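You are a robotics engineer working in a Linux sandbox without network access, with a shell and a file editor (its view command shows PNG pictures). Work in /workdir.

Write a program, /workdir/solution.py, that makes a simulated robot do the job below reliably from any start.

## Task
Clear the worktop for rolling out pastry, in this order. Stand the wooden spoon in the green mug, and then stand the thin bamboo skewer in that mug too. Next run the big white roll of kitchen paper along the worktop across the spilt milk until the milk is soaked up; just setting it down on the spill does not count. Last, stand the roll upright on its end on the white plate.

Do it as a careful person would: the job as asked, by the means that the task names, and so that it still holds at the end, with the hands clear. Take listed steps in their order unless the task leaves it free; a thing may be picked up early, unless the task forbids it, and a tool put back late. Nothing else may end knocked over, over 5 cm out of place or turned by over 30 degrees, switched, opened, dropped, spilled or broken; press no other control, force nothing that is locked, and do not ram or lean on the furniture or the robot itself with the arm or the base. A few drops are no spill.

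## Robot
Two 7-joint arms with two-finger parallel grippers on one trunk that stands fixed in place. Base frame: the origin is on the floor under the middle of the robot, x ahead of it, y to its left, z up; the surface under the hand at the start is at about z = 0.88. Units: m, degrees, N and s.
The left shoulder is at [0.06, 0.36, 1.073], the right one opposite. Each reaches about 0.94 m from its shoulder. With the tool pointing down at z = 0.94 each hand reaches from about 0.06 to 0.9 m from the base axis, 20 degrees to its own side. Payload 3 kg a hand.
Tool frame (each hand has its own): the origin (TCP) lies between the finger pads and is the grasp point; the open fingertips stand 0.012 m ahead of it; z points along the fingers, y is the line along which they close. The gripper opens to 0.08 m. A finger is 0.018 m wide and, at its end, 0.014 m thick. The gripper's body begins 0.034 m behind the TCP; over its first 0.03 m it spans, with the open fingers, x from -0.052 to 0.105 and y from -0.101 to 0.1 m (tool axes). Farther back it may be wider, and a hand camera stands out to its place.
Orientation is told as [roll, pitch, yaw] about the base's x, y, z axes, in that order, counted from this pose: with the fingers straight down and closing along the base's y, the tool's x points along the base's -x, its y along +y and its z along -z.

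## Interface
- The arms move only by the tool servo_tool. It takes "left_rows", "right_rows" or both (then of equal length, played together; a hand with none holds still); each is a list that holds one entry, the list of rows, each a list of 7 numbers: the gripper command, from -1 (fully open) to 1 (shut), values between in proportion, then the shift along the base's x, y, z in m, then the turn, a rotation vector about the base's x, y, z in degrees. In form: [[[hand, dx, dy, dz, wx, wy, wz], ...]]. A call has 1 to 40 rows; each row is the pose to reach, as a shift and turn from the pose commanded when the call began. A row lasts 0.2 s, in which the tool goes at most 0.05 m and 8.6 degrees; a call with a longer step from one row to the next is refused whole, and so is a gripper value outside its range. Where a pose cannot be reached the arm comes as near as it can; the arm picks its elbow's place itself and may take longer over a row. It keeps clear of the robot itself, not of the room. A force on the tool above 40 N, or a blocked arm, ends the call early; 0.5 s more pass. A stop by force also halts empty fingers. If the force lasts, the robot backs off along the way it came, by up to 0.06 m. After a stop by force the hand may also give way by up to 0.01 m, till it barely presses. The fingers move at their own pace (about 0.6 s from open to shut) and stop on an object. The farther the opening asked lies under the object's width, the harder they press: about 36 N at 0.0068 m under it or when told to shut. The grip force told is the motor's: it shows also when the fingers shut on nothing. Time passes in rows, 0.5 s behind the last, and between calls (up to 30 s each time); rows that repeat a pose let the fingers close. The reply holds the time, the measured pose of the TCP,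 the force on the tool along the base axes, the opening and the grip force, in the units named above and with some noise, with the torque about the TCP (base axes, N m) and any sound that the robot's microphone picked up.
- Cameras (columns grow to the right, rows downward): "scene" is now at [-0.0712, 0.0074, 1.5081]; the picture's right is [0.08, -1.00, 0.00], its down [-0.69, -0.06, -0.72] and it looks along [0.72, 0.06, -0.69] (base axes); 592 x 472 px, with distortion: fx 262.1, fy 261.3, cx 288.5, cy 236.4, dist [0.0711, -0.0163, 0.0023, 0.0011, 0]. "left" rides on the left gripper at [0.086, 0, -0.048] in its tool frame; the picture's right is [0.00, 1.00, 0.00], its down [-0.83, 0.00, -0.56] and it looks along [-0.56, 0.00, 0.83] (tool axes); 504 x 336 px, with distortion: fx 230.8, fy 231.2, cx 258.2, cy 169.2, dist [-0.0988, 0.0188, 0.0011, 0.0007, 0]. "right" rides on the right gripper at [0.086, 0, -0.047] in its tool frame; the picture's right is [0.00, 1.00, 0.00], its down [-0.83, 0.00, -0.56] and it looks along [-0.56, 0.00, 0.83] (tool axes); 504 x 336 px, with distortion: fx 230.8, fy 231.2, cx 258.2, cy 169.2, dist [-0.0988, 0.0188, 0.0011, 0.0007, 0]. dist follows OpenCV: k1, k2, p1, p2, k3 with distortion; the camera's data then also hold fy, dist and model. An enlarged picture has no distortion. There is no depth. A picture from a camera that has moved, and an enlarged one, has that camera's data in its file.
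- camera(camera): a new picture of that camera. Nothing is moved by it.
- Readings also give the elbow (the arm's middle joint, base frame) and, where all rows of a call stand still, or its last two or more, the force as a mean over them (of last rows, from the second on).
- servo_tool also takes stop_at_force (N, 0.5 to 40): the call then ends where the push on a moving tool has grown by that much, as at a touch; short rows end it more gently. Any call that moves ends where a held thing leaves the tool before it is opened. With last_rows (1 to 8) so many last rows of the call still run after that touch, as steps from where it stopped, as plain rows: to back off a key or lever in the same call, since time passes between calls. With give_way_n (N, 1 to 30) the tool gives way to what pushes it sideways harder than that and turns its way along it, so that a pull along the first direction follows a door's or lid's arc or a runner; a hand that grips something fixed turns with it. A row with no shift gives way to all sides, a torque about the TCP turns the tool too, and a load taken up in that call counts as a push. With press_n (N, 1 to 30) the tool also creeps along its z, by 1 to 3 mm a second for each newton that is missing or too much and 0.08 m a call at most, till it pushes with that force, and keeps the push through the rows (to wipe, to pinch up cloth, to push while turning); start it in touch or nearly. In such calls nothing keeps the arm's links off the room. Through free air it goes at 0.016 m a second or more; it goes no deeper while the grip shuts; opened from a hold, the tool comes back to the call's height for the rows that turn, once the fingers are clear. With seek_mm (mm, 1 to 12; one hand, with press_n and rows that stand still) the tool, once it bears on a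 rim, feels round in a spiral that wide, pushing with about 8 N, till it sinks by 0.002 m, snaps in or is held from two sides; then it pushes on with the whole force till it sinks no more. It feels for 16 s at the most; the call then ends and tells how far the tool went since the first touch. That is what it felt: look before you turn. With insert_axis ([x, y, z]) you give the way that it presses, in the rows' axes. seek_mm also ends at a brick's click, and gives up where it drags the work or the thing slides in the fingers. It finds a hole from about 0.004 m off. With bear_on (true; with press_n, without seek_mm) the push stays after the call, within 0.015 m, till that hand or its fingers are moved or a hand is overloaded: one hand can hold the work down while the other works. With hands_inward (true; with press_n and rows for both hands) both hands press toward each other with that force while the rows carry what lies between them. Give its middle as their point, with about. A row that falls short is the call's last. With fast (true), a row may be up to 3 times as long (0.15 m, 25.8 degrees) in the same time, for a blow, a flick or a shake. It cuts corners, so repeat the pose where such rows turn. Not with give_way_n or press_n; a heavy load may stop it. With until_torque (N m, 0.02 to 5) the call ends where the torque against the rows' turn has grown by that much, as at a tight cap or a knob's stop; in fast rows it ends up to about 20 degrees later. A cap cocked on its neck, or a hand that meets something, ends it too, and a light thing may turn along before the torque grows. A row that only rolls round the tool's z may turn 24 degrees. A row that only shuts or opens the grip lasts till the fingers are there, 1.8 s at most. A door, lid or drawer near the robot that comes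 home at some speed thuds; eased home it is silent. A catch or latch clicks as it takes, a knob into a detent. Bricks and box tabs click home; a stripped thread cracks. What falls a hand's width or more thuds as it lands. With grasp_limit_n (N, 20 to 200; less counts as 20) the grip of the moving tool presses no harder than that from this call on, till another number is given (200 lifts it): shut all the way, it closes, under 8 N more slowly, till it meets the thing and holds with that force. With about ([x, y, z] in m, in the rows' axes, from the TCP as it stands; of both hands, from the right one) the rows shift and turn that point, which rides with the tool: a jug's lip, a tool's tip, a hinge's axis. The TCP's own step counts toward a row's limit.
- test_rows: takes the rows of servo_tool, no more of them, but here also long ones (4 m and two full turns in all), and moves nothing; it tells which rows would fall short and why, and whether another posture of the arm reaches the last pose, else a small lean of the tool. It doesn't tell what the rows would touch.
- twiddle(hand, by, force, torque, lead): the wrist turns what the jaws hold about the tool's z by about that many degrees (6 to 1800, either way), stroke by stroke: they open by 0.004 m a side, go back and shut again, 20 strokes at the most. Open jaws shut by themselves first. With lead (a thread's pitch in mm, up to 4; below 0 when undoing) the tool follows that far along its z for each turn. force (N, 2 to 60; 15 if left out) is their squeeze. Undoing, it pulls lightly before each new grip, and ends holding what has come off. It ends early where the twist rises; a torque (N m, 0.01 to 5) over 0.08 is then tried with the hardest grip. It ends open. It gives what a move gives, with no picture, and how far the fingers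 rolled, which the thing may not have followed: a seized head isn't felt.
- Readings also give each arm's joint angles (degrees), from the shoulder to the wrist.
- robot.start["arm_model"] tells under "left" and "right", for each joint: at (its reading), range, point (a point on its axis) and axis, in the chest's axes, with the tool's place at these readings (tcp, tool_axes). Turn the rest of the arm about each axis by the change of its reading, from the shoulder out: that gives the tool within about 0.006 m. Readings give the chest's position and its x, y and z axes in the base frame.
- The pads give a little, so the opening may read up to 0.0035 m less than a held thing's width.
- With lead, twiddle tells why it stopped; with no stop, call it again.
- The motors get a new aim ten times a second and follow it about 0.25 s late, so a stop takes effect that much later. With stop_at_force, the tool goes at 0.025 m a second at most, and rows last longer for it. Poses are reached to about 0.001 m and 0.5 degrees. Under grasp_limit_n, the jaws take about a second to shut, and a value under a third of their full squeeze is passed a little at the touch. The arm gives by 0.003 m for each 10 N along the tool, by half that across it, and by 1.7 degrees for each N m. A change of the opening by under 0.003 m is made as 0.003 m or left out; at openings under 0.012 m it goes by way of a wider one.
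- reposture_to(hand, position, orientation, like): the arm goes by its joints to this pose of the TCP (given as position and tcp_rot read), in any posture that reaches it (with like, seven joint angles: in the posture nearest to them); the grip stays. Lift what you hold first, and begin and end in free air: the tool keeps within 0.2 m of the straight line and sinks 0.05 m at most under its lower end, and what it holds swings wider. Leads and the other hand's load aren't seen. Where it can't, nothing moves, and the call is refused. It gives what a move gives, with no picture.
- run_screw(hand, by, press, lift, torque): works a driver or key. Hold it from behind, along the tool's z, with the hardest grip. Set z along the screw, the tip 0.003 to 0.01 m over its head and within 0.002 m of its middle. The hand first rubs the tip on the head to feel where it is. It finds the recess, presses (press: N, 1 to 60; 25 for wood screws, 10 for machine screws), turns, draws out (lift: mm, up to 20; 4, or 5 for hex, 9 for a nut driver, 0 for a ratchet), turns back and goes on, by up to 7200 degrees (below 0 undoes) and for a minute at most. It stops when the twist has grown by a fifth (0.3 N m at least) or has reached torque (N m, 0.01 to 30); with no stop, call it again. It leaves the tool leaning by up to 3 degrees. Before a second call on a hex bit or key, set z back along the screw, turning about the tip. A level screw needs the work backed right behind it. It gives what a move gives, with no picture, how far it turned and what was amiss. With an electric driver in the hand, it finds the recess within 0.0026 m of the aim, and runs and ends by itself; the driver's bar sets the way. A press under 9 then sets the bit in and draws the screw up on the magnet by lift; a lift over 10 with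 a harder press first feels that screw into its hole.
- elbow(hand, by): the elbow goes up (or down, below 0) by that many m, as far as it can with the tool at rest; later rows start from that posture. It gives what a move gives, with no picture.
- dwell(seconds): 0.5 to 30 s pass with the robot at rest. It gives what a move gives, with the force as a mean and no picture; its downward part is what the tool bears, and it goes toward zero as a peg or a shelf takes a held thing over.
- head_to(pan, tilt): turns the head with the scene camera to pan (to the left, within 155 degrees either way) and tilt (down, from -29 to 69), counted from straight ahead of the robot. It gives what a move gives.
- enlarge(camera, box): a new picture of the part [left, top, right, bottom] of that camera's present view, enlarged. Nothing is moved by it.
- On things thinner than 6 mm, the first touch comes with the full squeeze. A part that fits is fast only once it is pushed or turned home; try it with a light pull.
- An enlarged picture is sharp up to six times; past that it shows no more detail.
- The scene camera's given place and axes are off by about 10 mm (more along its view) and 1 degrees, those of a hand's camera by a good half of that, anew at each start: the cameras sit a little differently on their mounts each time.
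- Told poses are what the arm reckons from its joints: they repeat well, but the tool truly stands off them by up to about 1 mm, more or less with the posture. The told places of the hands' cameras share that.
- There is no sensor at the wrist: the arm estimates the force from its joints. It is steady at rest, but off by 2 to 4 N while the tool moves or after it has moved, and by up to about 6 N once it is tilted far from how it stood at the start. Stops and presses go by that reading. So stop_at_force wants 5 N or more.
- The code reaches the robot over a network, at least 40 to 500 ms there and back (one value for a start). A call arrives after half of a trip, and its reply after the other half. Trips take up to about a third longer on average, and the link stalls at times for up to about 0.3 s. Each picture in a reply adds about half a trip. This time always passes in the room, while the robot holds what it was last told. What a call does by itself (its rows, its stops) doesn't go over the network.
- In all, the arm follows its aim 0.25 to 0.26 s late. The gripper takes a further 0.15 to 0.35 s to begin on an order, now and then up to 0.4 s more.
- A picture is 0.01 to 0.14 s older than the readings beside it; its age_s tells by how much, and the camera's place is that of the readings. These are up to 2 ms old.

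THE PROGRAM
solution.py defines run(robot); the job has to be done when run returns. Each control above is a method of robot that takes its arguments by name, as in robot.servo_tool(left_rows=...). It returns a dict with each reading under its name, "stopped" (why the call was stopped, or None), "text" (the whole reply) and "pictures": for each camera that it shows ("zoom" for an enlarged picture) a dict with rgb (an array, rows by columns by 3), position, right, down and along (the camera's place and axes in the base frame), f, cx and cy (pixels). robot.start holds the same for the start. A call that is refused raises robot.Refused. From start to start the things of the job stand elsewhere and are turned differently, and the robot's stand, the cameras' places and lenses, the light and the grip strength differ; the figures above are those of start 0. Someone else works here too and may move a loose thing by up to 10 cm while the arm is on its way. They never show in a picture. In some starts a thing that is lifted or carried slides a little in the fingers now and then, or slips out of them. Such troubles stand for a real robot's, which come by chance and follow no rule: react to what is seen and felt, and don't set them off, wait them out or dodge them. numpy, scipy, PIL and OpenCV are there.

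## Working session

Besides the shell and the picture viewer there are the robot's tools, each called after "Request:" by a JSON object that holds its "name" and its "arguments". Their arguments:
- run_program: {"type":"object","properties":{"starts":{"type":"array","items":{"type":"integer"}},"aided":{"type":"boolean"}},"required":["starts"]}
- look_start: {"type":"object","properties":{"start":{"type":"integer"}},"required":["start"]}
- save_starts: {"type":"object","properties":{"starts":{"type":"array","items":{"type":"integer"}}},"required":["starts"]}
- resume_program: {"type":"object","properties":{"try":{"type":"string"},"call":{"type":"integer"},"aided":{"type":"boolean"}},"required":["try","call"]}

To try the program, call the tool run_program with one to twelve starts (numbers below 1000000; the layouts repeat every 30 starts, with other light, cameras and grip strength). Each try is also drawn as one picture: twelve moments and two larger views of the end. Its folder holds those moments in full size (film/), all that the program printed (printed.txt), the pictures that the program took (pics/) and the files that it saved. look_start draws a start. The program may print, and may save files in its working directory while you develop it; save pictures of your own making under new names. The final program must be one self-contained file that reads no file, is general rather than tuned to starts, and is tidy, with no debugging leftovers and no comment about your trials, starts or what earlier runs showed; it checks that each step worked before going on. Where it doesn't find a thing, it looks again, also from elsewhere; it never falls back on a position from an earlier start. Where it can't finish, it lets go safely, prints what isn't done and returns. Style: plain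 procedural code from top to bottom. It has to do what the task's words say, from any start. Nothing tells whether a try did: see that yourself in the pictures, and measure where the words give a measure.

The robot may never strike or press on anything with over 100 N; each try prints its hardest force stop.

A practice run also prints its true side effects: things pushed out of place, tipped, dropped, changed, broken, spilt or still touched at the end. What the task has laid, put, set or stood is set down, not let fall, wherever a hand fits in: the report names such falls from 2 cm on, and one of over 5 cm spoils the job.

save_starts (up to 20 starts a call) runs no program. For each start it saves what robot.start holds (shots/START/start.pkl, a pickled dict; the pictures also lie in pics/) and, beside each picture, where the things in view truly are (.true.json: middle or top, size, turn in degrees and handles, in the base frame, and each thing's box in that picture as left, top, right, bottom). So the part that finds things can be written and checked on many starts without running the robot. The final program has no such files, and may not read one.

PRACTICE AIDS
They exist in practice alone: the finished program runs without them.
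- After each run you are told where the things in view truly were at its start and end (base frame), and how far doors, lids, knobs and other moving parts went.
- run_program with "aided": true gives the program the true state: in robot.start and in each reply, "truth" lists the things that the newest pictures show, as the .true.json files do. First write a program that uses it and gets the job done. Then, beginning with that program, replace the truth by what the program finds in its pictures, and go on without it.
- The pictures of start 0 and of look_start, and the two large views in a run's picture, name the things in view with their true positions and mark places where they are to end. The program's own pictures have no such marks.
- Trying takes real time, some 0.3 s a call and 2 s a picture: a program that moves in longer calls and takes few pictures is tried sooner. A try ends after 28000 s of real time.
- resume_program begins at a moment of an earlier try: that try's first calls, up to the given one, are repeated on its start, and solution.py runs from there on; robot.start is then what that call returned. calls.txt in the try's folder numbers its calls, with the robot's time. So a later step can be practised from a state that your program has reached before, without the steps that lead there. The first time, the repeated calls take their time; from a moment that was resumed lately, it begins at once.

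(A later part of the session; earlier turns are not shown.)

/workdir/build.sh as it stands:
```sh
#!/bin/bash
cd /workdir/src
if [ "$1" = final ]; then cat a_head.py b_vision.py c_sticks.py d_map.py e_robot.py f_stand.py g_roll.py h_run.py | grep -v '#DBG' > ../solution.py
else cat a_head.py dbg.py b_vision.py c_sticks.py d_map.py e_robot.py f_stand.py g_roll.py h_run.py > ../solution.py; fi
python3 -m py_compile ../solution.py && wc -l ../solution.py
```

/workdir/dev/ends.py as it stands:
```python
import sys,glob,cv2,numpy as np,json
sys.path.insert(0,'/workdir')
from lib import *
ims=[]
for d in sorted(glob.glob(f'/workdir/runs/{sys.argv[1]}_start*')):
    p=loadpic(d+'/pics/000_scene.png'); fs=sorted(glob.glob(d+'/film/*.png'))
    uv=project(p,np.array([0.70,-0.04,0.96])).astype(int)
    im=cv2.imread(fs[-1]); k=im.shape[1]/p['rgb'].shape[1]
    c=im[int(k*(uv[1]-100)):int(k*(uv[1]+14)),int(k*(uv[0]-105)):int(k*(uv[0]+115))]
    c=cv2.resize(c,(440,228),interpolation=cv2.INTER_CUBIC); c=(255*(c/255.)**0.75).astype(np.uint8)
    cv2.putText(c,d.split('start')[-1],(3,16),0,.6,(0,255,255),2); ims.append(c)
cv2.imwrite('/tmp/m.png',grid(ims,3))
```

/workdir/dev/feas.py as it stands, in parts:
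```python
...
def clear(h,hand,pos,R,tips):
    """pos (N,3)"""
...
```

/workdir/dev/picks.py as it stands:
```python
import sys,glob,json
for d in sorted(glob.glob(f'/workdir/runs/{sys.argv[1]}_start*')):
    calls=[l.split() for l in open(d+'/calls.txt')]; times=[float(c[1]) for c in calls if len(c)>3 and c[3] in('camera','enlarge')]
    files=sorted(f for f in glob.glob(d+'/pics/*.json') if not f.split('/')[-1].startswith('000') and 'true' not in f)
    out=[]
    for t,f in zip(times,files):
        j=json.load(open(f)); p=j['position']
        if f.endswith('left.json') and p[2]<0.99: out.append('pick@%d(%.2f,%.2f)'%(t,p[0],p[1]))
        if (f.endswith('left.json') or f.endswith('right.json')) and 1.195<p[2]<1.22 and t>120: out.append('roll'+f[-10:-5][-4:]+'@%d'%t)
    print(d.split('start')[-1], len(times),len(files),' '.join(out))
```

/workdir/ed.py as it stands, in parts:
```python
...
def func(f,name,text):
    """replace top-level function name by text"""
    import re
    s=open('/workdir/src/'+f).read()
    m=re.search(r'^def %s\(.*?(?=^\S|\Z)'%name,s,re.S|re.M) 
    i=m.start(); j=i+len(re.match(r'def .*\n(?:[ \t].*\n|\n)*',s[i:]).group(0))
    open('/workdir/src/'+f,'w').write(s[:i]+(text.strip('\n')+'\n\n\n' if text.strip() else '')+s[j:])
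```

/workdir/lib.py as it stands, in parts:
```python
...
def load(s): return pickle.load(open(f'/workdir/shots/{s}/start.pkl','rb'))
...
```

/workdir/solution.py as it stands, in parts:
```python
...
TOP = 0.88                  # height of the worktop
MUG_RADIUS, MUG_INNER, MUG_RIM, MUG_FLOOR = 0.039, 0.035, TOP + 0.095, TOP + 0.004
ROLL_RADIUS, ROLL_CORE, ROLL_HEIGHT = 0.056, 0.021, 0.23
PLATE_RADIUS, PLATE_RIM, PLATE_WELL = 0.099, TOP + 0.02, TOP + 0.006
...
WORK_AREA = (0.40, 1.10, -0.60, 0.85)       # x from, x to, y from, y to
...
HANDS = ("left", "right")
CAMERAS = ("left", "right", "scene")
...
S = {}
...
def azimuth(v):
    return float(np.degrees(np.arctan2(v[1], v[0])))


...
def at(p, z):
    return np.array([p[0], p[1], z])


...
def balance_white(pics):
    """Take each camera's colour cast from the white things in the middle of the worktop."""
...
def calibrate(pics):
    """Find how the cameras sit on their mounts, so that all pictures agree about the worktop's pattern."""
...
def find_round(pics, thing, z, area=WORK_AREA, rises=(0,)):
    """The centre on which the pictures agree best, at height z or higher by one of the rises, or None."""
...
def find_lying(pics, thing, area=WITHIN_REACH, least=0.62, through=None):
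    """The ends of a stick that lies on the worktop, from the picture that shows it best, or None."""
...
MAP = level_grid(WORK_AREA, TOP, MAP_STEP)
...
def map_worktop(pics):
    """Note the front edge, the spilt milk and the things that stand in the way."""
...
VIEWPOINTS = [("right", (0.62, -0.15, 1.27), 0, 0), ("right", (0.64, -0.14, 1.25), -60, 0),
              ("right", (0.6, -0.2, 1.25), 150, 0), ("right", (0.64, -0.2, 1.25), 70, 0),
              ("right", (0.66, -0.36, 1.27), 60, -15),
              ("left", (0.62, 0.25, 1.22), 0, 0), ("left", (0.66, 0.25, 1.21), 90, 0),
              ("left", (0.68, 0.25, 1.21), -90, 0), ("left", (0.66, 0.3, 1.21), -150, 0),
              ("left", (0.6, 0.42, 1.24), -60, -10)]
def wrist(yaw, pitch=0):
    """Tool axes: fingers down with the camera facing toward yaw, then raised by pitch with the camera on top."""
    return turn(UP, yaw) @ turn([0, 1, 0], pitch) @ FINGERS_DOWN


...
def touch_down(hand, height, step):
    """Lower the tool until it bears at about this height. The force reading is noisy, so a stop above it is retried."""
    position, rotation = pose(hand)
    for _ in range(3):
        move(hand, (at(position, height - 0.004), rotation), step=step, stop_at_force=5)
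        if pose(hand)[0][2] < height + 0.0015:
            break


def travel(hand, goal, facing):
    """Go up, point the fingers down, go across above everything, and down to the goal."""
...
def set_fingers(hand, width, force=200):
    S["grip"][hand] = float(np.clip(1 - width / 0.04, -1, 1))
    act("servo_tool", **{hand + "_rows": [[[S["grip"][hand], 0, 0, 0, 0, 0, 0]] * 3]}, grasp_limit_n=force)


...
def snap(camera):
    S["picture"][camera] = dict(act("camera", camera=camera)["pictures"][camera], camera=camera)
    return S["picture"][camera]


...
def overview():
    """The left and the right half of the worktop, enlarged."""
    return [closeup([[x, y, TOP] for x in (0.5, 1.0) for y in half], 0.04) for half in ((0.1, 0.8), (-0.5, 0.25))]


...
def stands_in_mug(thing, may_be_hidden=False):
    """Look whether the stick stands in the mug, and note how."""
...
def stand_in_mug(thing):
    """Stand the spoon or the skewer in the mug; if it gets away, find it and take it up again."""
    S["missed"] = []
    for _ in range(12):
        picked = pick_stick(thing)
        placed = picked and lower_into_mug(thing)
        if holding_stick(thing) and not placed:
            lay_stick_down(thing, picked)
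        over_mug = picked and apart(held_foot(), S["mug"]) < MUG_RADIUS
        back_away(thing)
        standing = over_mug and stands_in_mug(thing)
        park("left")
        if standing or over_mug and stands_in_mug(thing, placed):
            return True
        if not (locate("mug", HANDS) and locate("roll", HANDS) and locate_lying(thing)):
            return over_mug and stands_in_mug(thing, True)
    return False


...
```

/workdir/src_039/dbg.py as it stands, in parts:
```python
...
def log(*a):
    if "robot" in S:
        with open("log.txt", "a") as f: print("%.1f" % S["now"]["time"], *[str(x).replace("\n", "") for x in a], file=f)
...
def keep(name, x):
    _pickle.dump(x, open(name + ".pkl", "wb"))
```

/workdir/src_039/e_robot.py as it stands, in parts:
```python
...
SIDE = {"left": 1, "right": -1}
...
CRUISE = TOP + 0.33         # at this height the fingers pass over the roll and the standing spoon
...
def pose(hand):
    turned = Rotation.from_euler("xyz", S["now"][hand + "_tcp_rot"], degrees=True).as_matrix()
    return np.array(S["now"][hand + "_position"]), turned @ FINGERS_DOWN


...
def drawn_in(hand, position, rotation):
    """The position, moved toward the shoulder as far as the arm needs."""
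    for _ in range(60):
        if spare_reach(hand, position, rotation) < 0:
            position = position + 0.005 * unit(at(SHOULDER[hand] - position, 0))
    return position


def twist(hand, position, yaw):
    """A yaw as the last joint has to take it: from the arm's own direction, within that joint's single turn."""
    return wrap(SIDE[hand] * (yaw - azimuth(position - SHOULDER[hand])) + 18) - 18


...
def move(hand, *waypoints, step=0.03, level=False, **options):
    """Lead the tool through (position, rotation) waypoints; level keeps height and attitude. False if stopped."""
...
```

Request:
{"name": "run_program", "arguments": {"starts": [195,196,197,199,200,204,206,208,212,220,223,224]}}

```text
start 195: the program ran to its end; ended at 408 s after 211 calls; force stops 0; side effects: none; picture: runs/039_start195/film.png
truly, at the start (base frame, m): wooden spoon middle [0.679, 0.53, 0.888], turned 87.0 degrees; mug middle [0.792, 0.164, 0.927], turned -77.0 degrees; bamboo skewer middle [0.594, 0.553, 0.882], turned 68.0 degrees; kitchen roll middle [0.626, -0.047, 0.995], turned -162.0 degrees; side plate middle [0.64, -0.25, 0.89], turned -90.0 degrees; loaf tin middle [0.905, -0.095, 0.915], turned 2.0 degrees; teaspoon middle [0.8, 0.36, 0.887], turned -82.0 degrees; pastry brush middle [0.88, -0.195, 0.886], turned -2.0 degrees
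truly, at the end (base frame, m): wooden spoon middle [0.82, 0.141, 1.012], turned 125.0 degrees; mug middle [0.792, 0.165, 0.927], turned -78.0 degrees; bamboo skewer middle [0.819, 0.166, 0.976], turned 110.0 degrees; kitchen roll middle [0.638, -0.252, 1.001], turned -165.0 degrees; side plate middle [0.64, -0.25, 0.89], turned -90.0 degrees; oven glove middle [0.606, -0.519, 0.894], turned -86.0 degrees; teaspoon middle [0.8, 0.36, 0.887], turned -82.0 degrees; oven door middle [0.997, -0.412, 1.023], turned to -0.0 degrees (shut 0.0, open 88.0); whisk middle [0.785, 0.61, 0.907], turned -87.0 degrees
truly, parts that move: oven door turns from 0 (shut) to 88 (open) degrees: -0 at the start, -0 to -0 on the way, -0 at the end; baking cupboard drawer slides from 0 (shut) to 475 (open) mm: 0 at the start, 0 to 0 on the way, 0 at the end
The job is done.

start 196: the program ran to its end; ended at 343 s after 204 calls; force stops 0; side effects: none; picture: runs/039_start196/film.png
truly, at the start (base frame, m): wooden spoon middle [0.781, 0.328, 0.888], turned 85.0 degrees; mug middle [0.876, 0.077, 0.927], turned -57.0 degrees; bamboo skewer middle [0.643, 0.321, 0.882], turned -87.0 degrees; kitchen roll middle [0.69, -0.13, 0.995], turned 139.0 degrees; side plate middle [0.745, -0.338, 0.89], turned -1.0 degrees
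truly, at the end (base frame, m): wooden spoon middle [0.894, 0.048, 1.012], turned 123.0 degrees; mug middle [0.876, 0.077, 0.927], turned -58.0 degrees; bamboo skewer middle [0.894, 0.071, 0.978], turned -85.0 degrees; kitchen roll middle [0.746, -0.337, 1.001], turned 140.0 degrees; side plate middle [0.745, -0.338, 0.89], turned -1.0 degrees
truly, parts that move: baking cupboard drawer slides from 0 (shut) to 475 (open) mm: 0 at the start, 0 to 0 on the way, 0 at the end; oven door turns from 0 (shut) to 88 (open) degrees: -0 at the start, -0 to -0 on the way, -0 at the end
The job is done.

start 197: the program ran to its end; ended at 278 s after 163 calls; force stops 0; side effects: none; picture: runs/039_start197/film.png
truly, at the start (base frame, m): wooden spoon middle [0.719, 0.57, 0.888], turned 85.0 degrees; mug middle [0.835, 0.097, 0.927], turned 166.0 degrees; bamboo skewer middle [0.667, 0.213, 0.882], turned 2.0 degrees; kitchen roll middle [0.711, -0.127, 0.995], turned -7.0 degrees; side plate middle [0.69, -0.35, 0.89], turned -90.0 degrees; teaspoon middle [0.85, 0.26, 0.887], turned -82.0 degrees
truly, at the end (base frame, m): wooden spoon middle [0.878, 0.048, 1.012], turned 120.0 degrees; mug middle [0.835, 0.097, 0.927], turned 166.0 degrees; bamboo skewer middle [0.861, 0.059, 0.983], turned 155.0 degrees; kitchen roll middle [0.69, -0.35, 1.001], turned -9.0 degrees; side plate middle [0.69, -0.35, 0.89], turned -90.0 degrees; whisk middle [0.835, 0.51, 0.907], turned -87.0 degrees
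truly, parts that move: top tool cabinet drawer slides from 0 (shut) to 475 (open) mm: 0 at the start, 0 to 0 on the way, 0 at the end; baking cupboard drawer slides from 0 (shut) to 475 (open) mm: 0 at the start, 0 to 0 on the way, 0 at the end; kitchen scale tare button slides from 0 (shut) to 2 (open) mm: -0 at the start, -0 to -0 on the way, -0 at the end; second tool cabinet drawer slides from 0 (shut) to 475 (open) mm: 0 at the start, 0 to 0 on the way, 0 at the end; oven door turns from 0 (shut) to 88 (open) degrees: -0 at the start, -0 to -0 on the way, -0 at the end
The job is done.

start 199: the program ran to its end; ended at 341 s after 179 calls; force stops 0; side effects: none; picture: runs/039_start199/film.png
truly, at the start (base frame, m): wooden spoon middle [0.75, 0.42, 0.888], turned -90.0 degrees; mug middle [0.818, 0.101, 0.927], turned 15.0 degrees; bamboo skewer middle [0.648, 0.467, 0.882], turned 119.0 degrees; kitchen roll middle [0.677, -0.125, 0.995], turned 1.0 degrees; side plate middle [0.69, -0.3, 0.89], turned -90.0 degrees; teaspoon middle [0.85, 0.31, 0.887], turned -82.0 degrees
truly, at the end (base frame, m): wooden spoon middle [0.825, 0.051, 1.012], turned 119.0 degrees; mug middle [0.818, 0.102, 0.927], turned 15.0 degrees; bamboo skewer middle [0.804, 0.062, 0.977], turned 138.0 degrees; kitchen roll middle [0.691, -0.3, 1.001], turned 0.0 degrees; side plate middle [0.69, -0.3, 0.89], turned -90.0 degrees; oven glove middle [0.656, -0.569, 0.894], turned -86.0 degrees; whisk middle [0.835, 0.56, 0.907], turned -87.0 degrees
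truly, parts that move: baking cupboard drawer slides from 0 (shut) to 475 (open) mm: 0 at the start, 0 to 0 on the way, 0 at the end; top tool cabinet drawer slides from 0 (shut) to 475 (open) mm: 0 at the start, 0 to 0 on the way, 0 at the end; oven door turns from 0 (shut) to 88 (open) degrees: -0 at the start, -0 to -0 on the way, -0 at the end
The job is done.

start 200: the program ran to its end; ended at 389 s after 226 calls; force stops 0; side effects: none; picture: runs/039_start200/film.png
truly, at the start (base frame, m): wooden spoon middle [0.699, 0.305, 0.888], turned -81.0 degrees; mug middle [0.84, 0.152, 0.927], turned -90.0 degrees; bamboo skewer middle [0.592, 0.375, 0.882], turned 72.0 degrees; kitchen roll middle [0.732, -0.085, 0.995], turned -113.0 degrees; side plate middle [0.627, -0.279, 0.89], turned -180.0 degrees; teaspoon middle [0.85, 0.31, 0.887], turned -82.0 degrees
truly, at the end (base frame, m): wooden spoon middle [0.877, 0.134, 1.012], turned 133.0 degrees; mug middle [0.84, 0.152, 0.927], turned -90.0 degrees; bamboo skewer middle [0.808, 0.181, 0.977], turned -64.0 degrees; kitchen roll middle [0.626, -0.279, 1.001], turned -110.0 degrees; side plate middle [0.627, -0.279, 0.89], turned -180.0 degrees; oven glove middle [0.656, -0.569, 0.894], turned -86.0 degrees; whisk middle [0.835, 0.56, 0.907], turned -87.0 degrees
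truly, parts that move: baking cupboard drawer slides from 0 (shut) to 475 (open) mm: 0 at the start, 0 to 0 on the way, 0 at the end
The job is done.

start 204: the program ran to its end; ended at 287 s after 169 calls; force stops 0; side effects: none; picture: runs/039_start204/film.png
truly, at the start (base frame, m): wooden spoon middle [0.605, 0.322, 0.888], turned -69.0 degrees; mug middle [0.806, 0.082, 0.927], turned 82.0 degrees; bamboo skewer middle [0.696, 0.297, 0.882], turned 97.0 degrees; kitchen roll middle [0.649, -0.166, 0.995], turned 5.0 degrees; side plate middle [0.69, -0.35, 0.89], turned -90.0 degrees
truly, at the end (base frame, m): wooden spoon middle [0.83, 0.02, 1.012], turned 121.0 degrees; mug middle [0.805, 0.081, 0.927], turned 84.0 degrees; bamboo skewer middle [0.805, 0.031, 0.974], turned 130.0 degrees; kitchen roll middle [0.691, -0.352, 1.001], turned 4.0 degrees; side plate middle [0.69, -0.35, 0.89], turned -90.0 degrees; whisk middle [0.835, 0.51, 0.907], turned -87.0 degrees
truly, parts that move: baking cupboard drawer slides from 0 (shut) to 475 (open) mm: 0 at the start, 0 to 0 on the way, 0 at the end; oven door turns from 0 (shut) to 88 (open) degrees: -0 at the start, -0 to -0 on the way, -0 at the end
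The job is done.

start 206: the program ran to its end; ended at 326 s after 169 calls; force stops 0; side effects: none; picture: runs/039_start206/film.png
truly, at the start (base frame, m): wooden spoon middle [0.669, 0.328, 0.888], turned -93.0 degrees; mug middle [0.779, 0.098, 0.927], turned -167.0 degrees; bamboo skewer middle [0.564, 0.328, 0.882], turned -61.0 degrees; kitchen roll middle [0.623, -0.123, 0.995], turned 173.0 degrees; side plate middle [0.64, -0.3, 0.89], turned -90.0 degrees
truly, at the end (base frame, m): wooden spoon middle [0.82, 0.056, 1.012], turned 119.0 degrees; mug middle [0.779, 0.098, 0.927], turned -167.0 degrees; bamboo skewer middle [0.797, 0.068, 0.976], turned 133.0 degrees; kitchen roll middle [0.639, -0.299, 1.001], turned 174.0 degrees; side plate middle [0.64, -0.3, 0.89], turned -90.0 degrees; whisk middle [0.785, 0.56, 0.907], turned -87.0 degrees; oven door middle [0.997, -0.462, 1.023], turned to -0.0 degrees (shut 0.0, open 88.0); teaspoon middle [0.8, 0.31, 0.887], turned -82.0 degrees; oven glove middle [0.606, -0.569, 0.894], turned -86.0 degrees
truly, parts that move: oven door turns from 0 (shut) to 88 (open) degrees: -0 at the start, -0 to -0 on the way, -0 at the end; baking cupboard drawer slides from 0 (shut) to 475 (open) mm: 0 at the start, 0 to 0 on the way, 0 at the end
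The job is done.

start 208: the program ran to its end; ended at 382 s after 212 calls; force stops 0; side effects: none; picture: runs/039_start208/film.png
truly, at the start (base frame, m): wooden spoon middle [0.737, 0.481, 0.888], turned -95.0 degrees; mug middle [0.818, 0.11, 0.927], turned -13.0 degrees; bamboo skewer middle [0.644, 0.38, 0.882], turned -123.0 degrees; kitchen roll middle [0.653, -0.216, 0.995], turned 14.0 degrees; side plate middle [0.886, -0.394, 0.89], turned 95.0 degrees
truly, at the end (base frame, m): wooden spoon middle [0.828, 0.07, 1.012], turned 122.0 degrees; mug middle [0.818, 0.11, 0.927], turned -13.0 degrees; bamboo skewer middle [0.828, 0.093, 0.979], turned -87.0 degrees; kitchen roll middle [0.887, -0.394, 1.001], turned 14.0 degrees; side plate middle [0.886, -0.394, 0.89], turned 95.0 degrees; oven glove middle [0.657, -0.569, 0.894], turned -86.0 degrees; whisk middle [0.835, 0.56, 0.907], turned -87.0 degrees
truly, parts that move: top tool cabinet drawer slides from 0 (shut) to 475 (open) mm: 0 at the start, 0 to 0 on the way, 0 at the end; baking cupboard drawer slides from 0 (shut) to 475 (open) mm: 0 at the start, 0 to 0 on the way, 0 at the end; second tool cabinet drawer slides from 0 (shut) to 475 (open) mm: 0 at the start, 0 to 0 on the way, 0 at the end; oven door turns from 0 (shut) to 88 (open) degrees: -0 at the start, -0 to -0 on the way, -0 at the end; oven temperature dial turns from 0 (shut) to 270 (open) degrees: 0 at the start, 0 to 0 on the way, 0 at the end; oven timer dial turns from 0 (shut) to 270 (open) degrees: 0 at the start, 0 to 0 on the way, 0 at the end
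The job is done.

start 212: the program ran to its end; ended at 326 s after 167 calls; force stops 0; side effects: none; picture: runs/039_start212/film.png
truly, at the start (base frame, m): wooden spoon middle [0.688, 0.407, 0.888], turned -98.0 degrees; mug middle [0.768, 0.172, 0.927], turned 39.0 degrees; bamboo skewer middle [0.545, 0.349, 0.882], turned -64.0 degrees; kitchen roll middle [0.575, -0.029, 0.995], turned 18.0 degrees; side plate middle [0.644, -0.22, 0.89], turned -86.0 degrees
truly, at the end (base frame, m): wooden spoon middle [0.781, 0.117, 1.012], turned 123.0 degrees; mug middle [0.768, 0.172, 0.927], turned 39.0 degrees; bamboo skewer middle [0.781, 0.138, 0.979], turned 92.0 degrees; kitchen roll middle [0.643, -0.221, 1.001], turned 19.0 degrees; side plate middle [0.644, -0.22, 0.89], turned -86.0 degrees; oven glove middle [0.606, -0.519, 0.894], turned -86.0 degrees; teaspoon middle [0.8, 0.36, 0.887], turned -82.0 degrees; oven door middle [0.997, -0.412, 1.023], turned to -0.0 degrees (shut 0.0, open 88.0); whisk middle [0.785, 0.61, 0.907], turned -87.0 degrees
truly, parts that move: oven door turns from 0 (shut) to 88 (open) degrees: -0 at the start, -0 to -0 on the way, -0 at the end; baking cupboard drawer slides from 0 (shut) to 475 (open) mm: 0 at the start, 0 to 0 on the way, 0 at the end
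The job is done.

start 220: the program ran to its end; ended at 398 s after 224 calls; force stops 0; side effects: none; picture: runs/039_start220/film.png
truly, at the start (base frame, m): wooden spoon middle [0.672, 0.357, 0.888], turned -64.0 degrees; mug middle [0.84, 0.102, 0.927], turned -90.0 degrees; bamboo skewer middle [0.665, 0.154, 0.882], turned 24.0 degrees; kitchen roll middle [0.71, -0.125, 0.995], turned 20.0 degrees; side plate middle [0.69, -0.35, 0.89], turned -90.0 degrees; loaf tin middle [0.955, -0.195, 0.915], turned 2.0 degrees; pastry brush middle [0.93, -0.295, 0.886], turned -2.0 degrees
truly, at the end (base frame, m): wooden spoon middle [0.866, 0.075, 1.012], turned 121.0 degrees; mug middle [0.84, 0.102, 0.927], turned -90.0 degrees; bamboo skewer middle [0.775, 0.062, 0.882], turned 91.0 degrees; kitchen roll middle [0.71, -0.125, 0.995], turned 20.0 degrees; side plate middle [0.69, -0.35, 0.89], turned -90.0 degrees; whisk middle [0.835, 0.51, 0.907], turned -87.0 degrees
truly, parts that move: baking cupboard drawer slides from 0 (shut) to 475 (open) mm: 0 at the start, 0 to 0 on the way, 0 at the end; top tool cabinet drawer slides from 0 (shut) to 475 (open) mm: 0 at the start, 0 to 0 on the way, 0 at the end
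Not done: stand the skewer in the mug; soak up the milk; stand the roll on the plate

start 223: the program ran to its end; ended at 273 s after 165 calls; force stops 0; side effects: none; picture: runs/039_start223/film.png
truly, at the start (base frame, m): wooden spoon middle [0.713, 0.438, 0.888], turned -89.0 degrees; mug middle [0.817, 0.102, 0.927], turned -172.0 degrees; bamboo skewer middle [0.629, 0.343, 0.882], turned -79.0 degrees; kitchen roll middle [0.612, -0.09, 0.995], turned -84.0 degrees; side plate middle [0.69, -0.3, 0.89], turned -90.0 degrees; teaspoon middle [0.85, 0.31, 0.887], turned -82.0 degrees
truly, at the end (base frame, m): wooden spoon middle [0.86, 0.06, 1.012], turned 120.0 degrees; mug middle [0.817, 0.102, 0.927], turned -171.0 degrees; bamboo skewer middle [0.834, 0.071, 0.976], turned -50.0 degrees; kitchen roll middle [0.689, -0.3, 1.001], turned -84.0 degrees; side plate middle [0.69, -0.3, 0.89], turned -90.0 degrees; oven glove middle [0.656, -0.569, 0.894], turned -86.0 degrees; whisk middle [0.835, 0.56, 0.907], turned -87.0 degrees
truly, parts that move: baking cupboard drawer slides from 0 (shut) to 475 (open) mm: 0 at the start, 0 to 0 on the way, 0 at the end; top tool cabinet drawer slides from 0 (shut) to 475 (open) mm: 0 at the start, 0 to 0 on the way, 0 at the end; oven door turns from 0 (shut) to 88 (open) degrees: -0 at the start, -0 to -0 on the way, -0 at the end
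The job is done.

start 224: the program ran to its end; ended at 304 s after 163 calls; force stops 0; side effects: none; picture: runs/039_start224/film.png
truly, at the start (base frame, m): wooden spoon middle [0.75, 0.42, 0.888], turned -90.0 degrees; mug middle [0.826, 0.09, 0.927], turned 107.0 degrees; bamboo skewer middle [0.658, 0.448, 0.882], turned 83.0 degrees; kitchen roll middle [0.689, -0.065, 0.995], turned 83.0 degrees; side plate middle [0.69, -0.3, 0.89], turned -90.0 degrees; teaspoon middle [0.85, 0.31, 0.887], turned -82.0 degrees; whisk middle [0.835, 0.56, 0.907], turned -87.0 degrees
truly, at the end (base frame, m): wooden spoon middle [0.858, 0.029, 1.012], turned 120.0 degrees; mug middle [0.826, 0.09, 0.927], turned 107.0 degrees; bamboo skewer middle [0.832, 0.041, 0.973], turned 127.0 degrees; kitchen roll middle [0.69, -0.3, 1.001], turned 85.0 degrees; side plate middle [0.69, -0.3, 0.89], turned -90.0 degrees; oven glove middle [0.656, -0.569, 0.894], turned -86.0 degrees; whisk middle [0.835, 0.56, 0.907], turned -87.0 degrees
truly, parts that move: baking cupboard drawer slides from 0 (shut) to 475 (open) mm: 0 at the start, 0 to 0 on the way, 0 at the end; top tool cabinet drawer slides from 0 (shut) to 475 (open) mm: 0 at the start, 0 to 0 on the way, 0 at the end; oven door turns from 0 (shut) to 88 (open) degrees: -0 at the start, -0 to -0 on the way, -0 at the end
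The job is done.
```

```bash
cd /workdir && python3 dev/picks.py 039; awk '$4=="enlarge" && $2>100 {printf "%s:%s ", $1, $2}' runs/039_start220/calls.txt; echo; python3 dev/ends.py 039; cp /tmp/m.png /tmp/ends.png
```

```text
195 97 97 pick@78(0.67,0.37) pick@149(0.54,0.41) pick@197(0.65,0.27) pick@242(0.63,0.28) rollleft@305 rollight@370
196 96 96 pick@71(0.77,0.17) pick@134(0.65,0.17) rollight@195 rollleft@263 rollight@310
197 73 73 pick@69(0.71,0.42) pick@128(0.52,0.21) rollight@186 rollight@249
199 80 80 pick@71(0.74,0.57) pick@87(0.74,0.51) pick@166(0.72,0.33) rollleft@227 rollight@306
200 104 104 pick@69(0.68,0.46) pick@138(0.55,0.23) pick@154(0.57,0.19) pick@193(0.58,0.23) rollight@251 rollleft@317 rollight@358
204 73 73 pick@66(0.55,0.47) pick@131(0.71,0.15) rollight@186 rollight@256
206 75 75 pick@72(0.68,0.48) pick@142(0.49,0.46) rollight@208 rollight@292
208 95 95 pick@72(0.74,0.63) pick@88(0.75,0.54) pick@162(0.56,0.26) rollight@221 rollleft@299 rollight@346
212 73 73 pick@71(0.71,0.56) pick@143(0.48,0.48) rollleft@209 rollight@292
220 129 129 pick@77(0.61,0.50) pick@159(0.53,0.09)
223 75 75 pick@63(0.71,0.59) pick@129(0.66,0.20) rollleft@180 rollight@246
224 73 73 pick@70(0.75,0.58) pick@146(0.64,0.30) rollleft@204 rollight@271
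41:104.1 43:105.5 45:110.1 47:111.4 50:116.8 57:131.9 60:133.9 65:150.7 77:179.9 79:181.3 85:200.1 88:202.1 92:204.8 97:217.4 100:219.4 104:222.1 109:235.9 112:237.9 116:240.6 121:253.5 124:255.6 128:258.2 133:270.8 136:272.8 140:275.5 145:288.5 148:290.5 152:293.2 157:305.5 160:307.5 164:310.2 169:322.8 172:324.8 176:327.5 181:339.7 184:341.7 188:344.4 193:358.6 196:360.7 200:363.3 205:375.7 208:377.8 212:380.4 217:393.3 220:395.3 224:397.9 
```

View /tmp/ends.png

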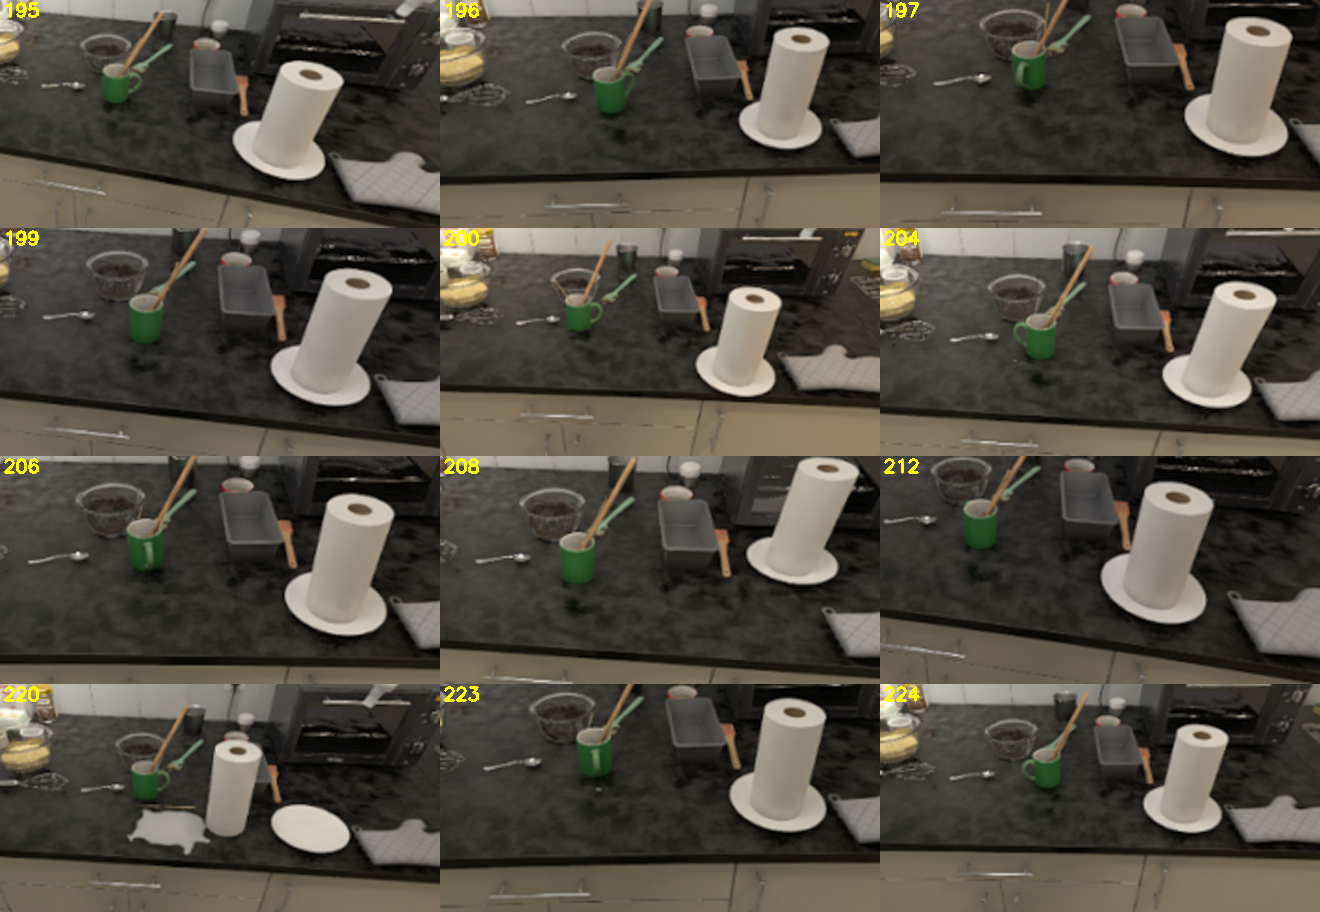

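```bash
cd /workdir && ./build.sh && cat src/dbg.py && sed -n 66,100p runs/039_start220/calls.txt | tr '\n' '|'; ls dev; cat kin.py | head -60
```

```text
1362 ../solution.py
import pickle as _pickle
np.set_printoptions(precision=4, suppress=True, linewidth=200)
def log(*a):
    if "robot" in S:
        with open("log.txt", "a") as f: print("%.1f" % S["now"]["time"], *[str(x).replace("\n", "") for x in a], file=f)
def trace(hand, r):
    extra = [l for l in r["text"].split("\n") if "reach" in l or "sound" in l or "heard" in l]
    log("   ", hand[0], r[hand + "_position"], r[hand + "_tcp_rot"], "F", r[hand + "_wrist_force"], "op", r[hand + "_opening"], r[hand + "_grasp_force"], "q", [round(q) for q in r[hand + "_joint angles"]], r["stopped"] or "", *extra)
def keep(name, x):
    _pickle.dump(x, open(name + ".pkl", "wb"))


66 153.2 s servo_tool|67 154.7 s servo_tool|68 158.8 s servo_tool|69 159.2 s camera|70 161.7 s servo_tool|71 164.2 s servo_tool|72 166.3 s servo_tool|73 168.0 s servo_tool|74 173.0 s servo_tool|75 178.4 s servo_tool|76 179.5 s servo_tool|77 179.9 s enlarge|78 180.6 s camera|79 181.3 s enlarge|80 184.5 s servo_tool|81 186.6 s servo_tool|82 189.3 s servo_tool|83 194.7 s servo_tool|84 199.7 s servo_tool|85 200.1 s enlarge|86 200.7 s camera|87 201.4 s camera|88 202.1 s enlarge|89 202.8 s camera|90 203.4 s camera|91 204.1 s camera|92 204.8 s enlarge|93 209.4 s servo_tool|94 211.3 s servo_tool|95 212.4 s servo_tool|96 216.9 s servo_tool|97 217.4 s enlarge|98 218.0 s camera|99 218.7 s camera|100 219.4 s enlarge|cal.pkl
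cal0.py
cmp_plan.py
cmp_wipe.py
col.py
dropnear.py
drops.py
ends.py
feas.py
feas2.py
feas3.py
feas4.py
feas5.py
feasplot.py
handshape.py
held.pkl
layouts.pkl
mkheld.py
muglooks.pkl
picks.py
pitchtest.py
rearrange.py
rest.py
resume_skewer.py
rolldrop.py
t1.py
t10.py
t11.py
t12.py
t13.py
t14.py
t15.py
t16.py
t17.py
t18.py
t19.py
t2.py
t20.py
t21.py
t22.py
t23.py
t3.py
t4.py
t5.py
t6.py
t7.py
t8.py
t9.py
vt.py
zoomat.py
import numpy as np
from scipy.spatial.transform import Rotation as Rot
R0=np.diag([-1.,1,-1])
def rot(axis,deg):
    a=np.asarray(axis,float); t=np.radians(deg); K=np.array([[0,-a[2],a[1]],[a[2],0,-a[0]],[-a[1],a[0],0]])
    return np.eye(3)+np.sin(t)*K+(1-np.cos(t))*K@K
def fk(m,q,chest=np.array([0,0,1.073])):
    R=np.eye(3); t=chest.copy(); pts=[]; axs=[]
    for p,a,d in zip(np.array(m['point']),np.array(m['axis']),np.asarray(q)-m['at']):
        pts.append(R@p+t); axs.append(R@a)
        Q=rot(a/np.linalg.norm(a),d); t=t+R@(p-Q@p); R=R@Q
    return R@m['tcp']+t, R@np.array(m['tool_axes']).T, np.array(pts), np.array(axs)
def ik(m,p,R,q0,pref=None,n=60):
    q=np.array(q0,float); lo,hi=np.array(m['range']).T
    for i in range(n):
        P,Q,pts,axs=fk(m,q)
        e=np.r_[p-P,0.3*Rot.from_matrix(R@Q.T).as_rotvec()]
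        J=np.vstack([np.cross(axs,P-pts).T,0.3*axs.T])
        Ji=J.T@np.linalg.inv(J@J.T+1e-4*np.eye(6))
        d=Ji@e
        if pref is not None and i<n-15: d+= (np.eye(7)-Ji@J)@np.radians(pref-q)*np.array([1,1,1,1,1,1,1])*0.1
        d*=min(1,0.3/max(1e-9,np.abs(d).max()))
        q=np.clip(q+np.degrees(d),lo+2,hi-2)
    return q,np.linalg.norm(e),pts
```

Request:
{"name": "run_program", "arguments": {"starts": [220], "aided": true}}

```text
start 220: the program ran to its end; ended at 455 s after 219 calls; force stops 0; side effects: none; picture: runs/040_start220/film.png
truly, at the start (base frame, m): wooden spoon middle [0.672, 0.357, 0.888], turned -64.0 degrees; mug middle [0.84, 0.102, 0.927], turned -90.0 degrees; bamboo skewer middle [0.665, 0.154, 0.882], turned 24.0 degrees; kitchen roll middle [0.71, -0.125, 0.995], turned 20.0 degrees; side plate middle [0.69, -0.35, 0.89], turned -90.0 degrees; loaf tin middle [0.955, -0.195, 0.915], turned 2.0 degrees; pastry brush middle [0.93, -0.295, 0.886], turned -2.0 degrees
truly, at the end (base frame, m): wooden spoon middle [0.868, 0.077, 1.012], turned 124.0 degrees; mug middle [0.84, 0.102, 0.927], turned -90.0 degrees; bamboo skewer middle [0.866, 0.096, 0.983], turned 91.0 degrees; kitchen roll middle [0.69, -0.349, 1.001], turned 21.0 degrees; side plate middle [0.69, -0.35, 0.89], turned -90.0 degrees; whisk middle [0.835, 0.51, 0.907], turned -87.0 degrees
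truly, parts that move: baking cupboard drawer slides from 0 (shut) to 475 (open) mm: 0 at the start, 0 to 0 on the way, 0 at the end; top tool cabinet drawer slides from 0 (shut) to 475 (open) mm: 0 at the start, 0 to 0 on the way, 0 at the end; oven door turns from 0 (shut) to 88 (open) degrees: -0 at the start, -0 to -0 on the way, -0 at the end
The job is done.
```

```bash
cd /workdir && cat dev/resume_skewer.py; W=1500 ./ev 040 220; ls runs/040_start220 | head -20; ./lg 040 220 0 140 | grep -E 'survey|stands'; cat dev/pitchtest.py | head -40
```

```text
def run(robot):
    S.clear()
    S.update(robot=robot, now=robot.start, standing={}, grip={hand: -1.0 for hand in HANDS},
             mount={camera: np.zeros(6) for camera in CAMERAS},
             tint={camera: np.ones(3, np.float32) for camera in CAMERAS}, picture={})
    set_fingers("left", 0.08)
    for c in CAMERAS: snap(c)
    pics = overview() + [S["picture"][hand] for hand in HANDS]
    for hand, place, *angles in VIEWPOINTS:
        travel(hand, place, wrist(*angles))
        pics.append(snap(hand))
    keep("survey", pics)
    balance_white(pics)
    calibrate(pics)
    for thing, z in (("mug", MUG_RIM), ("roll", TOP + ROLL_HEIGHT), ("plate", PLATE_RIM)):
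        S[thing] = find_round(pics, thing, z)
    S["skewer"] = find_lying(pics, "skewer")
    S["spoon"] = np.array([S["mug"], S["mug"] + 0.001])
    map_worktop(pics)
    stands_in_mug("spoon")
    keep("state", {k: v for k, v in S.items() if k != "robot"})
    log("state", S["mug"], S["roll"], S["skewer"], S["standing"])
    S["missed"] = []
    log("plan", plan_grasp("skewer"))
    point, facing, length, _ = plan_grasp("skewer")
    set_fingers("left", AJAR["skewer"])
    travel("left", point + 0.12 * UP, facing)
    snap("scene"); snap("right"); snap("left")
== 220
250 c 0.127 [0.596,0.122] l 0.175 yaw 23 p 0.0 askew 0.0 r1 |256 c -0.102 [0.606,0.128] l 0.165 yaw 23 p 0.0 askew 0.0 r1 |306 A True True |

calls.txt
film
film.png
log.txt
pics
printed.txt
solution.py
stand_skewer_310.pkl
stand_skewer_445.pkl
stand_spoon_238.pkl
stand_spoon_445.pkl
survey.pkl
49.6 survey {'mug': ([0.84 ,0.119,0.975]),'roll': ([ 0.7092,-0.1256, 1.11 ]),'plate': ([ 0.6898,-0.3502, 0.9 ]),'spoon': ([[0.6076,0.4887,0.887 ], [0.7388,0.2212,0.887 ]]),'skewer': ([[0.7561,0.1923,0.882 ], [0
49.6 DONE survey


def take_steps():
    survey()
    S["missed"] = []
    for thing, pitch, length in (("skewer", 28, 0.1), ("skewer", 42, 0.1), ("skewer", 42, 0.005), ("skewer", 42, 0.195), ("skewer", 48, 0.1), ("spoon", 42, 0.2)):
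        locate_lying(thing)
        top, foot = S[thing]
        if thing == "skewer" and foot[1] < top[1]: top, foot = foot, top
        yaw = azimuth(foot - top); point = at(foot - length * heading(yaw), TOP); facing = wrist(yaw, pitch)
        set_fingers("left", AJAR[thing])
        travel("left", point + 0.12 * UP, facing)
        move("left", (point + 0.035 * UP, facing), step=0.005, stop_at_force=10)
        ends = find_lying([snap("left")], thing, around(point, 0.26), 0.25, point)
        log("TEST", thing, pitch, length, "look", None if ends is None else off_segment(point, *ends))
        move("left", (point + 0.021 * UP, facing), step=0.004, stop_at_force=8)
        touch_down("left", TOP + 0.015, 0.001)
        log("TEST touch", pose("left")[0][2] - TOP)
        set_fingers("left", 0, GRIP_FORCE[thing])
        log("TEST shut", opening("left"))
        shift("left", 0.05 * UP, step=0.007)
        closeup([point], 0.2)
        log("TEST lifted", opening("left"))
        touch_down("left", TOP + 0.019, 0.004)
        set_fingers("left", AJAR[thing])
        shift("left", 0.1 * UP, step=0.015)
        park("left")
    return ["x"]
```

```bash
cd /workdir && cat > dev/resume2.py <<'E'


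def run(robot):
    S.clear()
    S.update(robot=robot, now=robot.start, standing={}, grip={hand: -1.0 for hand in HANDS},
             edge=WORK_AREA[0], milk=np.zeros(MAP.shape[:2], bool),
             mount={camera: np.zeros(6) for camera in CAMERAS},
             tint={camera: np.ones(3, np.float32) for camera in CAMERAS}, picture={})
    set_fingers("left", 0.08)
    for c in CAMERAS: snap(c)
    pics = overview() + [S["picture"][hand] for hand in HANDS]
    for hand, place, *angles in VIEWPOINTS:
        travel(hand, place, wrist(*angles))
        pics.append(snap(hand))
    balance_white(pics)
    calibrate(pics)
    for thing, z in (("mug", MUG_RIM), ("roll", TOP + ROLL_HEIGHT), ("plate", PLATE_RIM)):
        S[thing] = find_round(pics, thing, z)
    S["skewer"] = find_lying(pics, "skewer", least=0.4)
    S["spoon"] = np.array([S["mug"], S["mug"] + 0.001])
    map_worktop(pics)
    stands_in_mug("spoon")
    keep("state", {k: v for k, v in S.items() if k not in ("robot",)})
    log("DONE stand the spoon")
    log("state", S["mug"], S["roll"], S["skewer"], S["standing"])
    print(after_survey())

def after_survey():
    return stand_in_mug("skewer")
E
./build.sh && cat dev/resume2.py >> solution.py && sed -i 's/    for _ in range(12):\n        picked/XX/' solution.py && python3 - <<'E'
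s=open('/workdir/solution.py').read().replace('for _ in range(12):\n        picked','for _ in range(3):\n        picked'); open('/workdir/solution.py','w').write(s)
E
```

```text
1362 ../solution.py
```

Request:
{"name": "resume_program", "arguments": {"try": "039_start220", "call": 84, "aided": true}}

```text
start 220: the program ran to its end; ended at 322 s after 68 calls; force stops 0; side effects: none; picture: runs/041_start220/film.png
truly, at the start (base frame, m): wooden spoon middle [0.672, 0.357, 0.888], turned -64.0 degrees; mug middle [0.84, 0.102, 0.927], turned -90.0 degrees; bamboo skewer middle [0.665, 0.154, 0.882], turned 24.0 degrees; kitchen roll middle [0.71, -0.125, 0.995], turned 20.0 degrees; side plate middle [0.69, -0.35, 0.89], turned -90.0 degrees; loaf tin middle [0.955, -0.195, 0.915], turned 2.0 degrees; pastry brush middle [0.93, -0.295, 0.886], turned -2.0 degrees
truly, at the end (base frame, m): wooden spoon middle [0.866, 0.075, 1.012], turned 121.0 degrees; mug middle [0.84, 0.102, 0.927], turned -90.0 degrees; bamboo skewer middle [0.775, 0.062, 0.882], turned 91.0 degrees; kitchen roll middle [0.71, -0.125, 0.995], turned 20.0 degrees; side plate middle [0.69, -0.35, 0.89], turned -90.0 degrees; whisk middle [0.835, 0.51, 0.907], turned -87.0 degrees
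truly, parts that move: baking cupboard drawer slides from 0 (shut) to 475 (open) mm: 0 at the start, 0 to 0 on the way, 0 at the end; top tool cabinet drawer slides from 0 (shut) to 475 (open) mm: 0 at the start, 0 to 0 on the way, 0 at the end
False
```

```bash
cd /workdir && ./lg 041 220 255 300 all | cut -c1-260; python3 - <<'E'
import pickle
s=pickle.load(open('/workdir/shots/0/start.pkl','rb')) if __import__('os').path.exists('/workdir/shots/0/start.pkl') else None
m=s['arm_model']['left']; print({k:(v if k in('range','at') else None) for k,v in m.items()} if isinstance(m,dict) else m)
E
```

```text
256.0 l [0.6,0.4203,1.2396] [-0.1,-10.4,-60.0] F [-1.3,0.1,-0.7] op 0.0799 0.1 q [-13,-6,3,101,10,81,-71] 
256.0 locate mug [0.8396 0.1184 0.975 ] 0.6
256.0 standing spoon [0.784 0.9599 0.9991]
256.0 stands spoon [[-0.014 0.025 0.884 ] [ 0.0692 -0.1122 1.1363]]
256.0 DONE stand the spoon
256.0 state [0.8396 0.1184 0.975 ] [ 0.7093 -0.1259 1.11 ] [[ 0.7767 -0.0391 0.882 ] [ 0.7726 0.1599 0.882 ]] {'spoon': ([[-0.014 , 0.025 , 0.884 ], [ 0.0692,-0.1122, 1.1363]])}
256.0 plan cost 4.887 point [0.773,0.155,0.88] length 0.005 yaw 91.18 pitch 48.0 askew 0.0 ready 0.0 backward 0.0
274.4 l [0.6774,0.2997,1.2255] [0.1,21.7,8.2] F [-0.8,0.3,-0.5] op 0.0799 0.1 q [1,43,8,28,0,130,16] left OOR: row 16 (row 16: the arm is stretched; short by 0.01 m and 5.0 degrees)
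274.4 attempt skewer False False
276.8 l [0.677,0.3001,1.2251] [0.1,21.9,8.2] F [-0.3,0.1,-0.5] op 0.0166 0.1 q [1,43,8,28,0,130,16] 
277.9 l [0.6766,0.3,1.2264] [0.1,21.8,8.2] F [-0.2,0.5,0.2] op 0.0166 0.1 q [1,43,8,28,0,130,16] left OOR: row 1 (row 1: the arm is stretched; short by 0.015 m and 0.0 degrees)
282.3 l [0.6001,0.4204,1.24] [0.1,-10.2,-60.1] F [0.3,-0.1,0.2] op 0.0166 0.1 q [-11,-6,1,101,10,81,-71] 
282.3 locate mug [0.8399 0.1184 0.975 ] 0.3
282.3 locate roll [ 0.7085 -0.1266 1.11 ] 1.0
282.3 lying skewer [[ 0.776 -0.0394 0.882 ] [ 0.7717 0.1595 0.882 ]]
282.3 plan cost 7.893 point [0.772,0.155,0.88] length 0.005 yaw 91.23 pitch 48.0 askew 0.0 ready 0.0 backward 0.0
292.2 l [0.6772,0.3003,1.2265] [-0.1,21.8,8.7] F [-1.4,0.9,-0.5] op 0.0166 0.1 q [2,45,6,25,2,131,16] left OOR: row 16 (row 16: the arm is stretched; short by 0.01 m and 5.0 degrees)
292.2 attempt skewer False False
293.7 l [0.6769,0.3004,1.2251] [-0.1,22.0,8.7] F [0.2,0.2,-1.3] op 0.0166 0.1 q [2,45,6,24,2,132,16] 
295.0 l [0.6762,0.3004,1.2268] [-0.1,21.9,8.7] F [-0.4,1.2,-0.8] op 0.0166 0.1 q [2,44,6,26,2,131,16] left OOR: row 1 (row 1: the arm is stretched; short by 0.014 m and 0.0 degrees)
299.5 l [0.6003,0.4199,1.2404] [0.1,-10.0,-60.1] F [-0.4,0.0,-1.1] op 0.0166 0.0 q [-8,-6,-2,101,9,81,-71] 
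299.5 locate mug [0.8394 0.1186 0.975 ] 0.5
299.5 locate roll [ 0.7086 -0.1265 1.11 ] 0.1
299.5 lying skewer [[ 0.7756 -0.0387 0.882 ] [ 0.7716 0.1602 0.882 ]]
299.5 plan cost 9.792 point [0.772,0.145,0.88] length 0.015 yaw 91.161 pitch 48.0 askew 12.0 ready 0.0 backward 0.0
{'at': [2.44, -26.43, 0.41, 120.8, 0.2, 85.67, 2.76], 'range': [[-164.0, 164.0], [-99.0, 99.0], [-164.0, 164.0], [6.0, 174.0], [-164.0, 164.0], [-33.0, 179.0], [-209.0, 119.0]], 'point': None, 'axis': None, 'slides': None, 'tcp': None, 'tool_axes': None}
```

```bash
cd /workdir && python3 - <<'E'
from ed import func
func('e_robot.py','travel','''
def fingers_down(hand, position, rotation):
    """This attitude with the fingers straight down; a tilted hand is also turned back to spare the last joint."""
    yaw = azimuth(rotation[:, 1]) - 90
    return wrist(yaw - (rotation[2, 2] > -0.97) * SIDE[hand] * max(0, twist(hand, position, yaw) - 90))


def travel(hand, goal, facing):
    """Go up, across above everything with the fingers down, and down to the goal."""
    position, rotation = pose(hand)
    goal = np.array(goal, float)
    corners = [(position, rotation), (position, fingers_down(hand, position, rotation)),
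               (goal, fingers_down(hand, goal, facing)), (goal, facing)]
    high = [(drawn_in(hand, at(p, max(p[2], CRUISE)), r), r) for p, r in corners]
    return move(hand, *high, (drawn_in(hand, goal, facing), facing), step=0.04)
''')
E
./build.sh && cat dev/resume2.py >> solution.py; grep -h "truly, at the end" -r runs/028_start168 2>/dev/null | head -2; cat dev/feas5.py | head -40
```

```text
1366 ../solution.py
import sys; sys.path.insert(0,'/workdir/dev')
from feas3 import *
A=(0,-12,12,-24,24,-36,36)
V={'p24':(0.005,A,(0,-12,12,24)),'p48':(0.005,A,(0,-12,16,32,48)),'p48a24':(0.005,A[:5],(0,-12,16,32,48)),'p48a12':(0.005,A[:3],(0,-12,16,32,48)),'p48a24e15':(0.015,A[:5],(0,-12,16,32,48))}
res=[];last=None;V={}
for k,ends in cases():
    if k!=last: h=relief(); last=k
    res.append([feasible(ends,h,*v) for v in V.values()])
print({k:float(v) for k,v in zip(V,np.mean(res,0).round(3))})
for k,mid,a in ((1,(0.771,0.069),-56),(12,(0.762,0.114),-53),(20,(0.798,0.114),113),(18,(0.826,-0.068),86),(3,(0.727,0.077),122)):
    S.clear(); S.update(L[k]); away=unit(turn(UP,-42)@at(S['mug']-SHOULDER['left'],0))
    S['standing']={'spoon':np.array([at(-0.028*away,0.884),at(0.13*away,1.136)])}; S['missed']=[]
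    S['now']={'left_position':[0,0,2],'left_tcp_rot':[0,0,0]}
    S['skewer']=at(mid,0.882)+np.outer([-.1,.1],heading(a)); g=plan_grasp('skewer')
    print(k,g and {n:np.round(v*1.0,3).tolist() for n,v in g.items() if n!='facing'})
```

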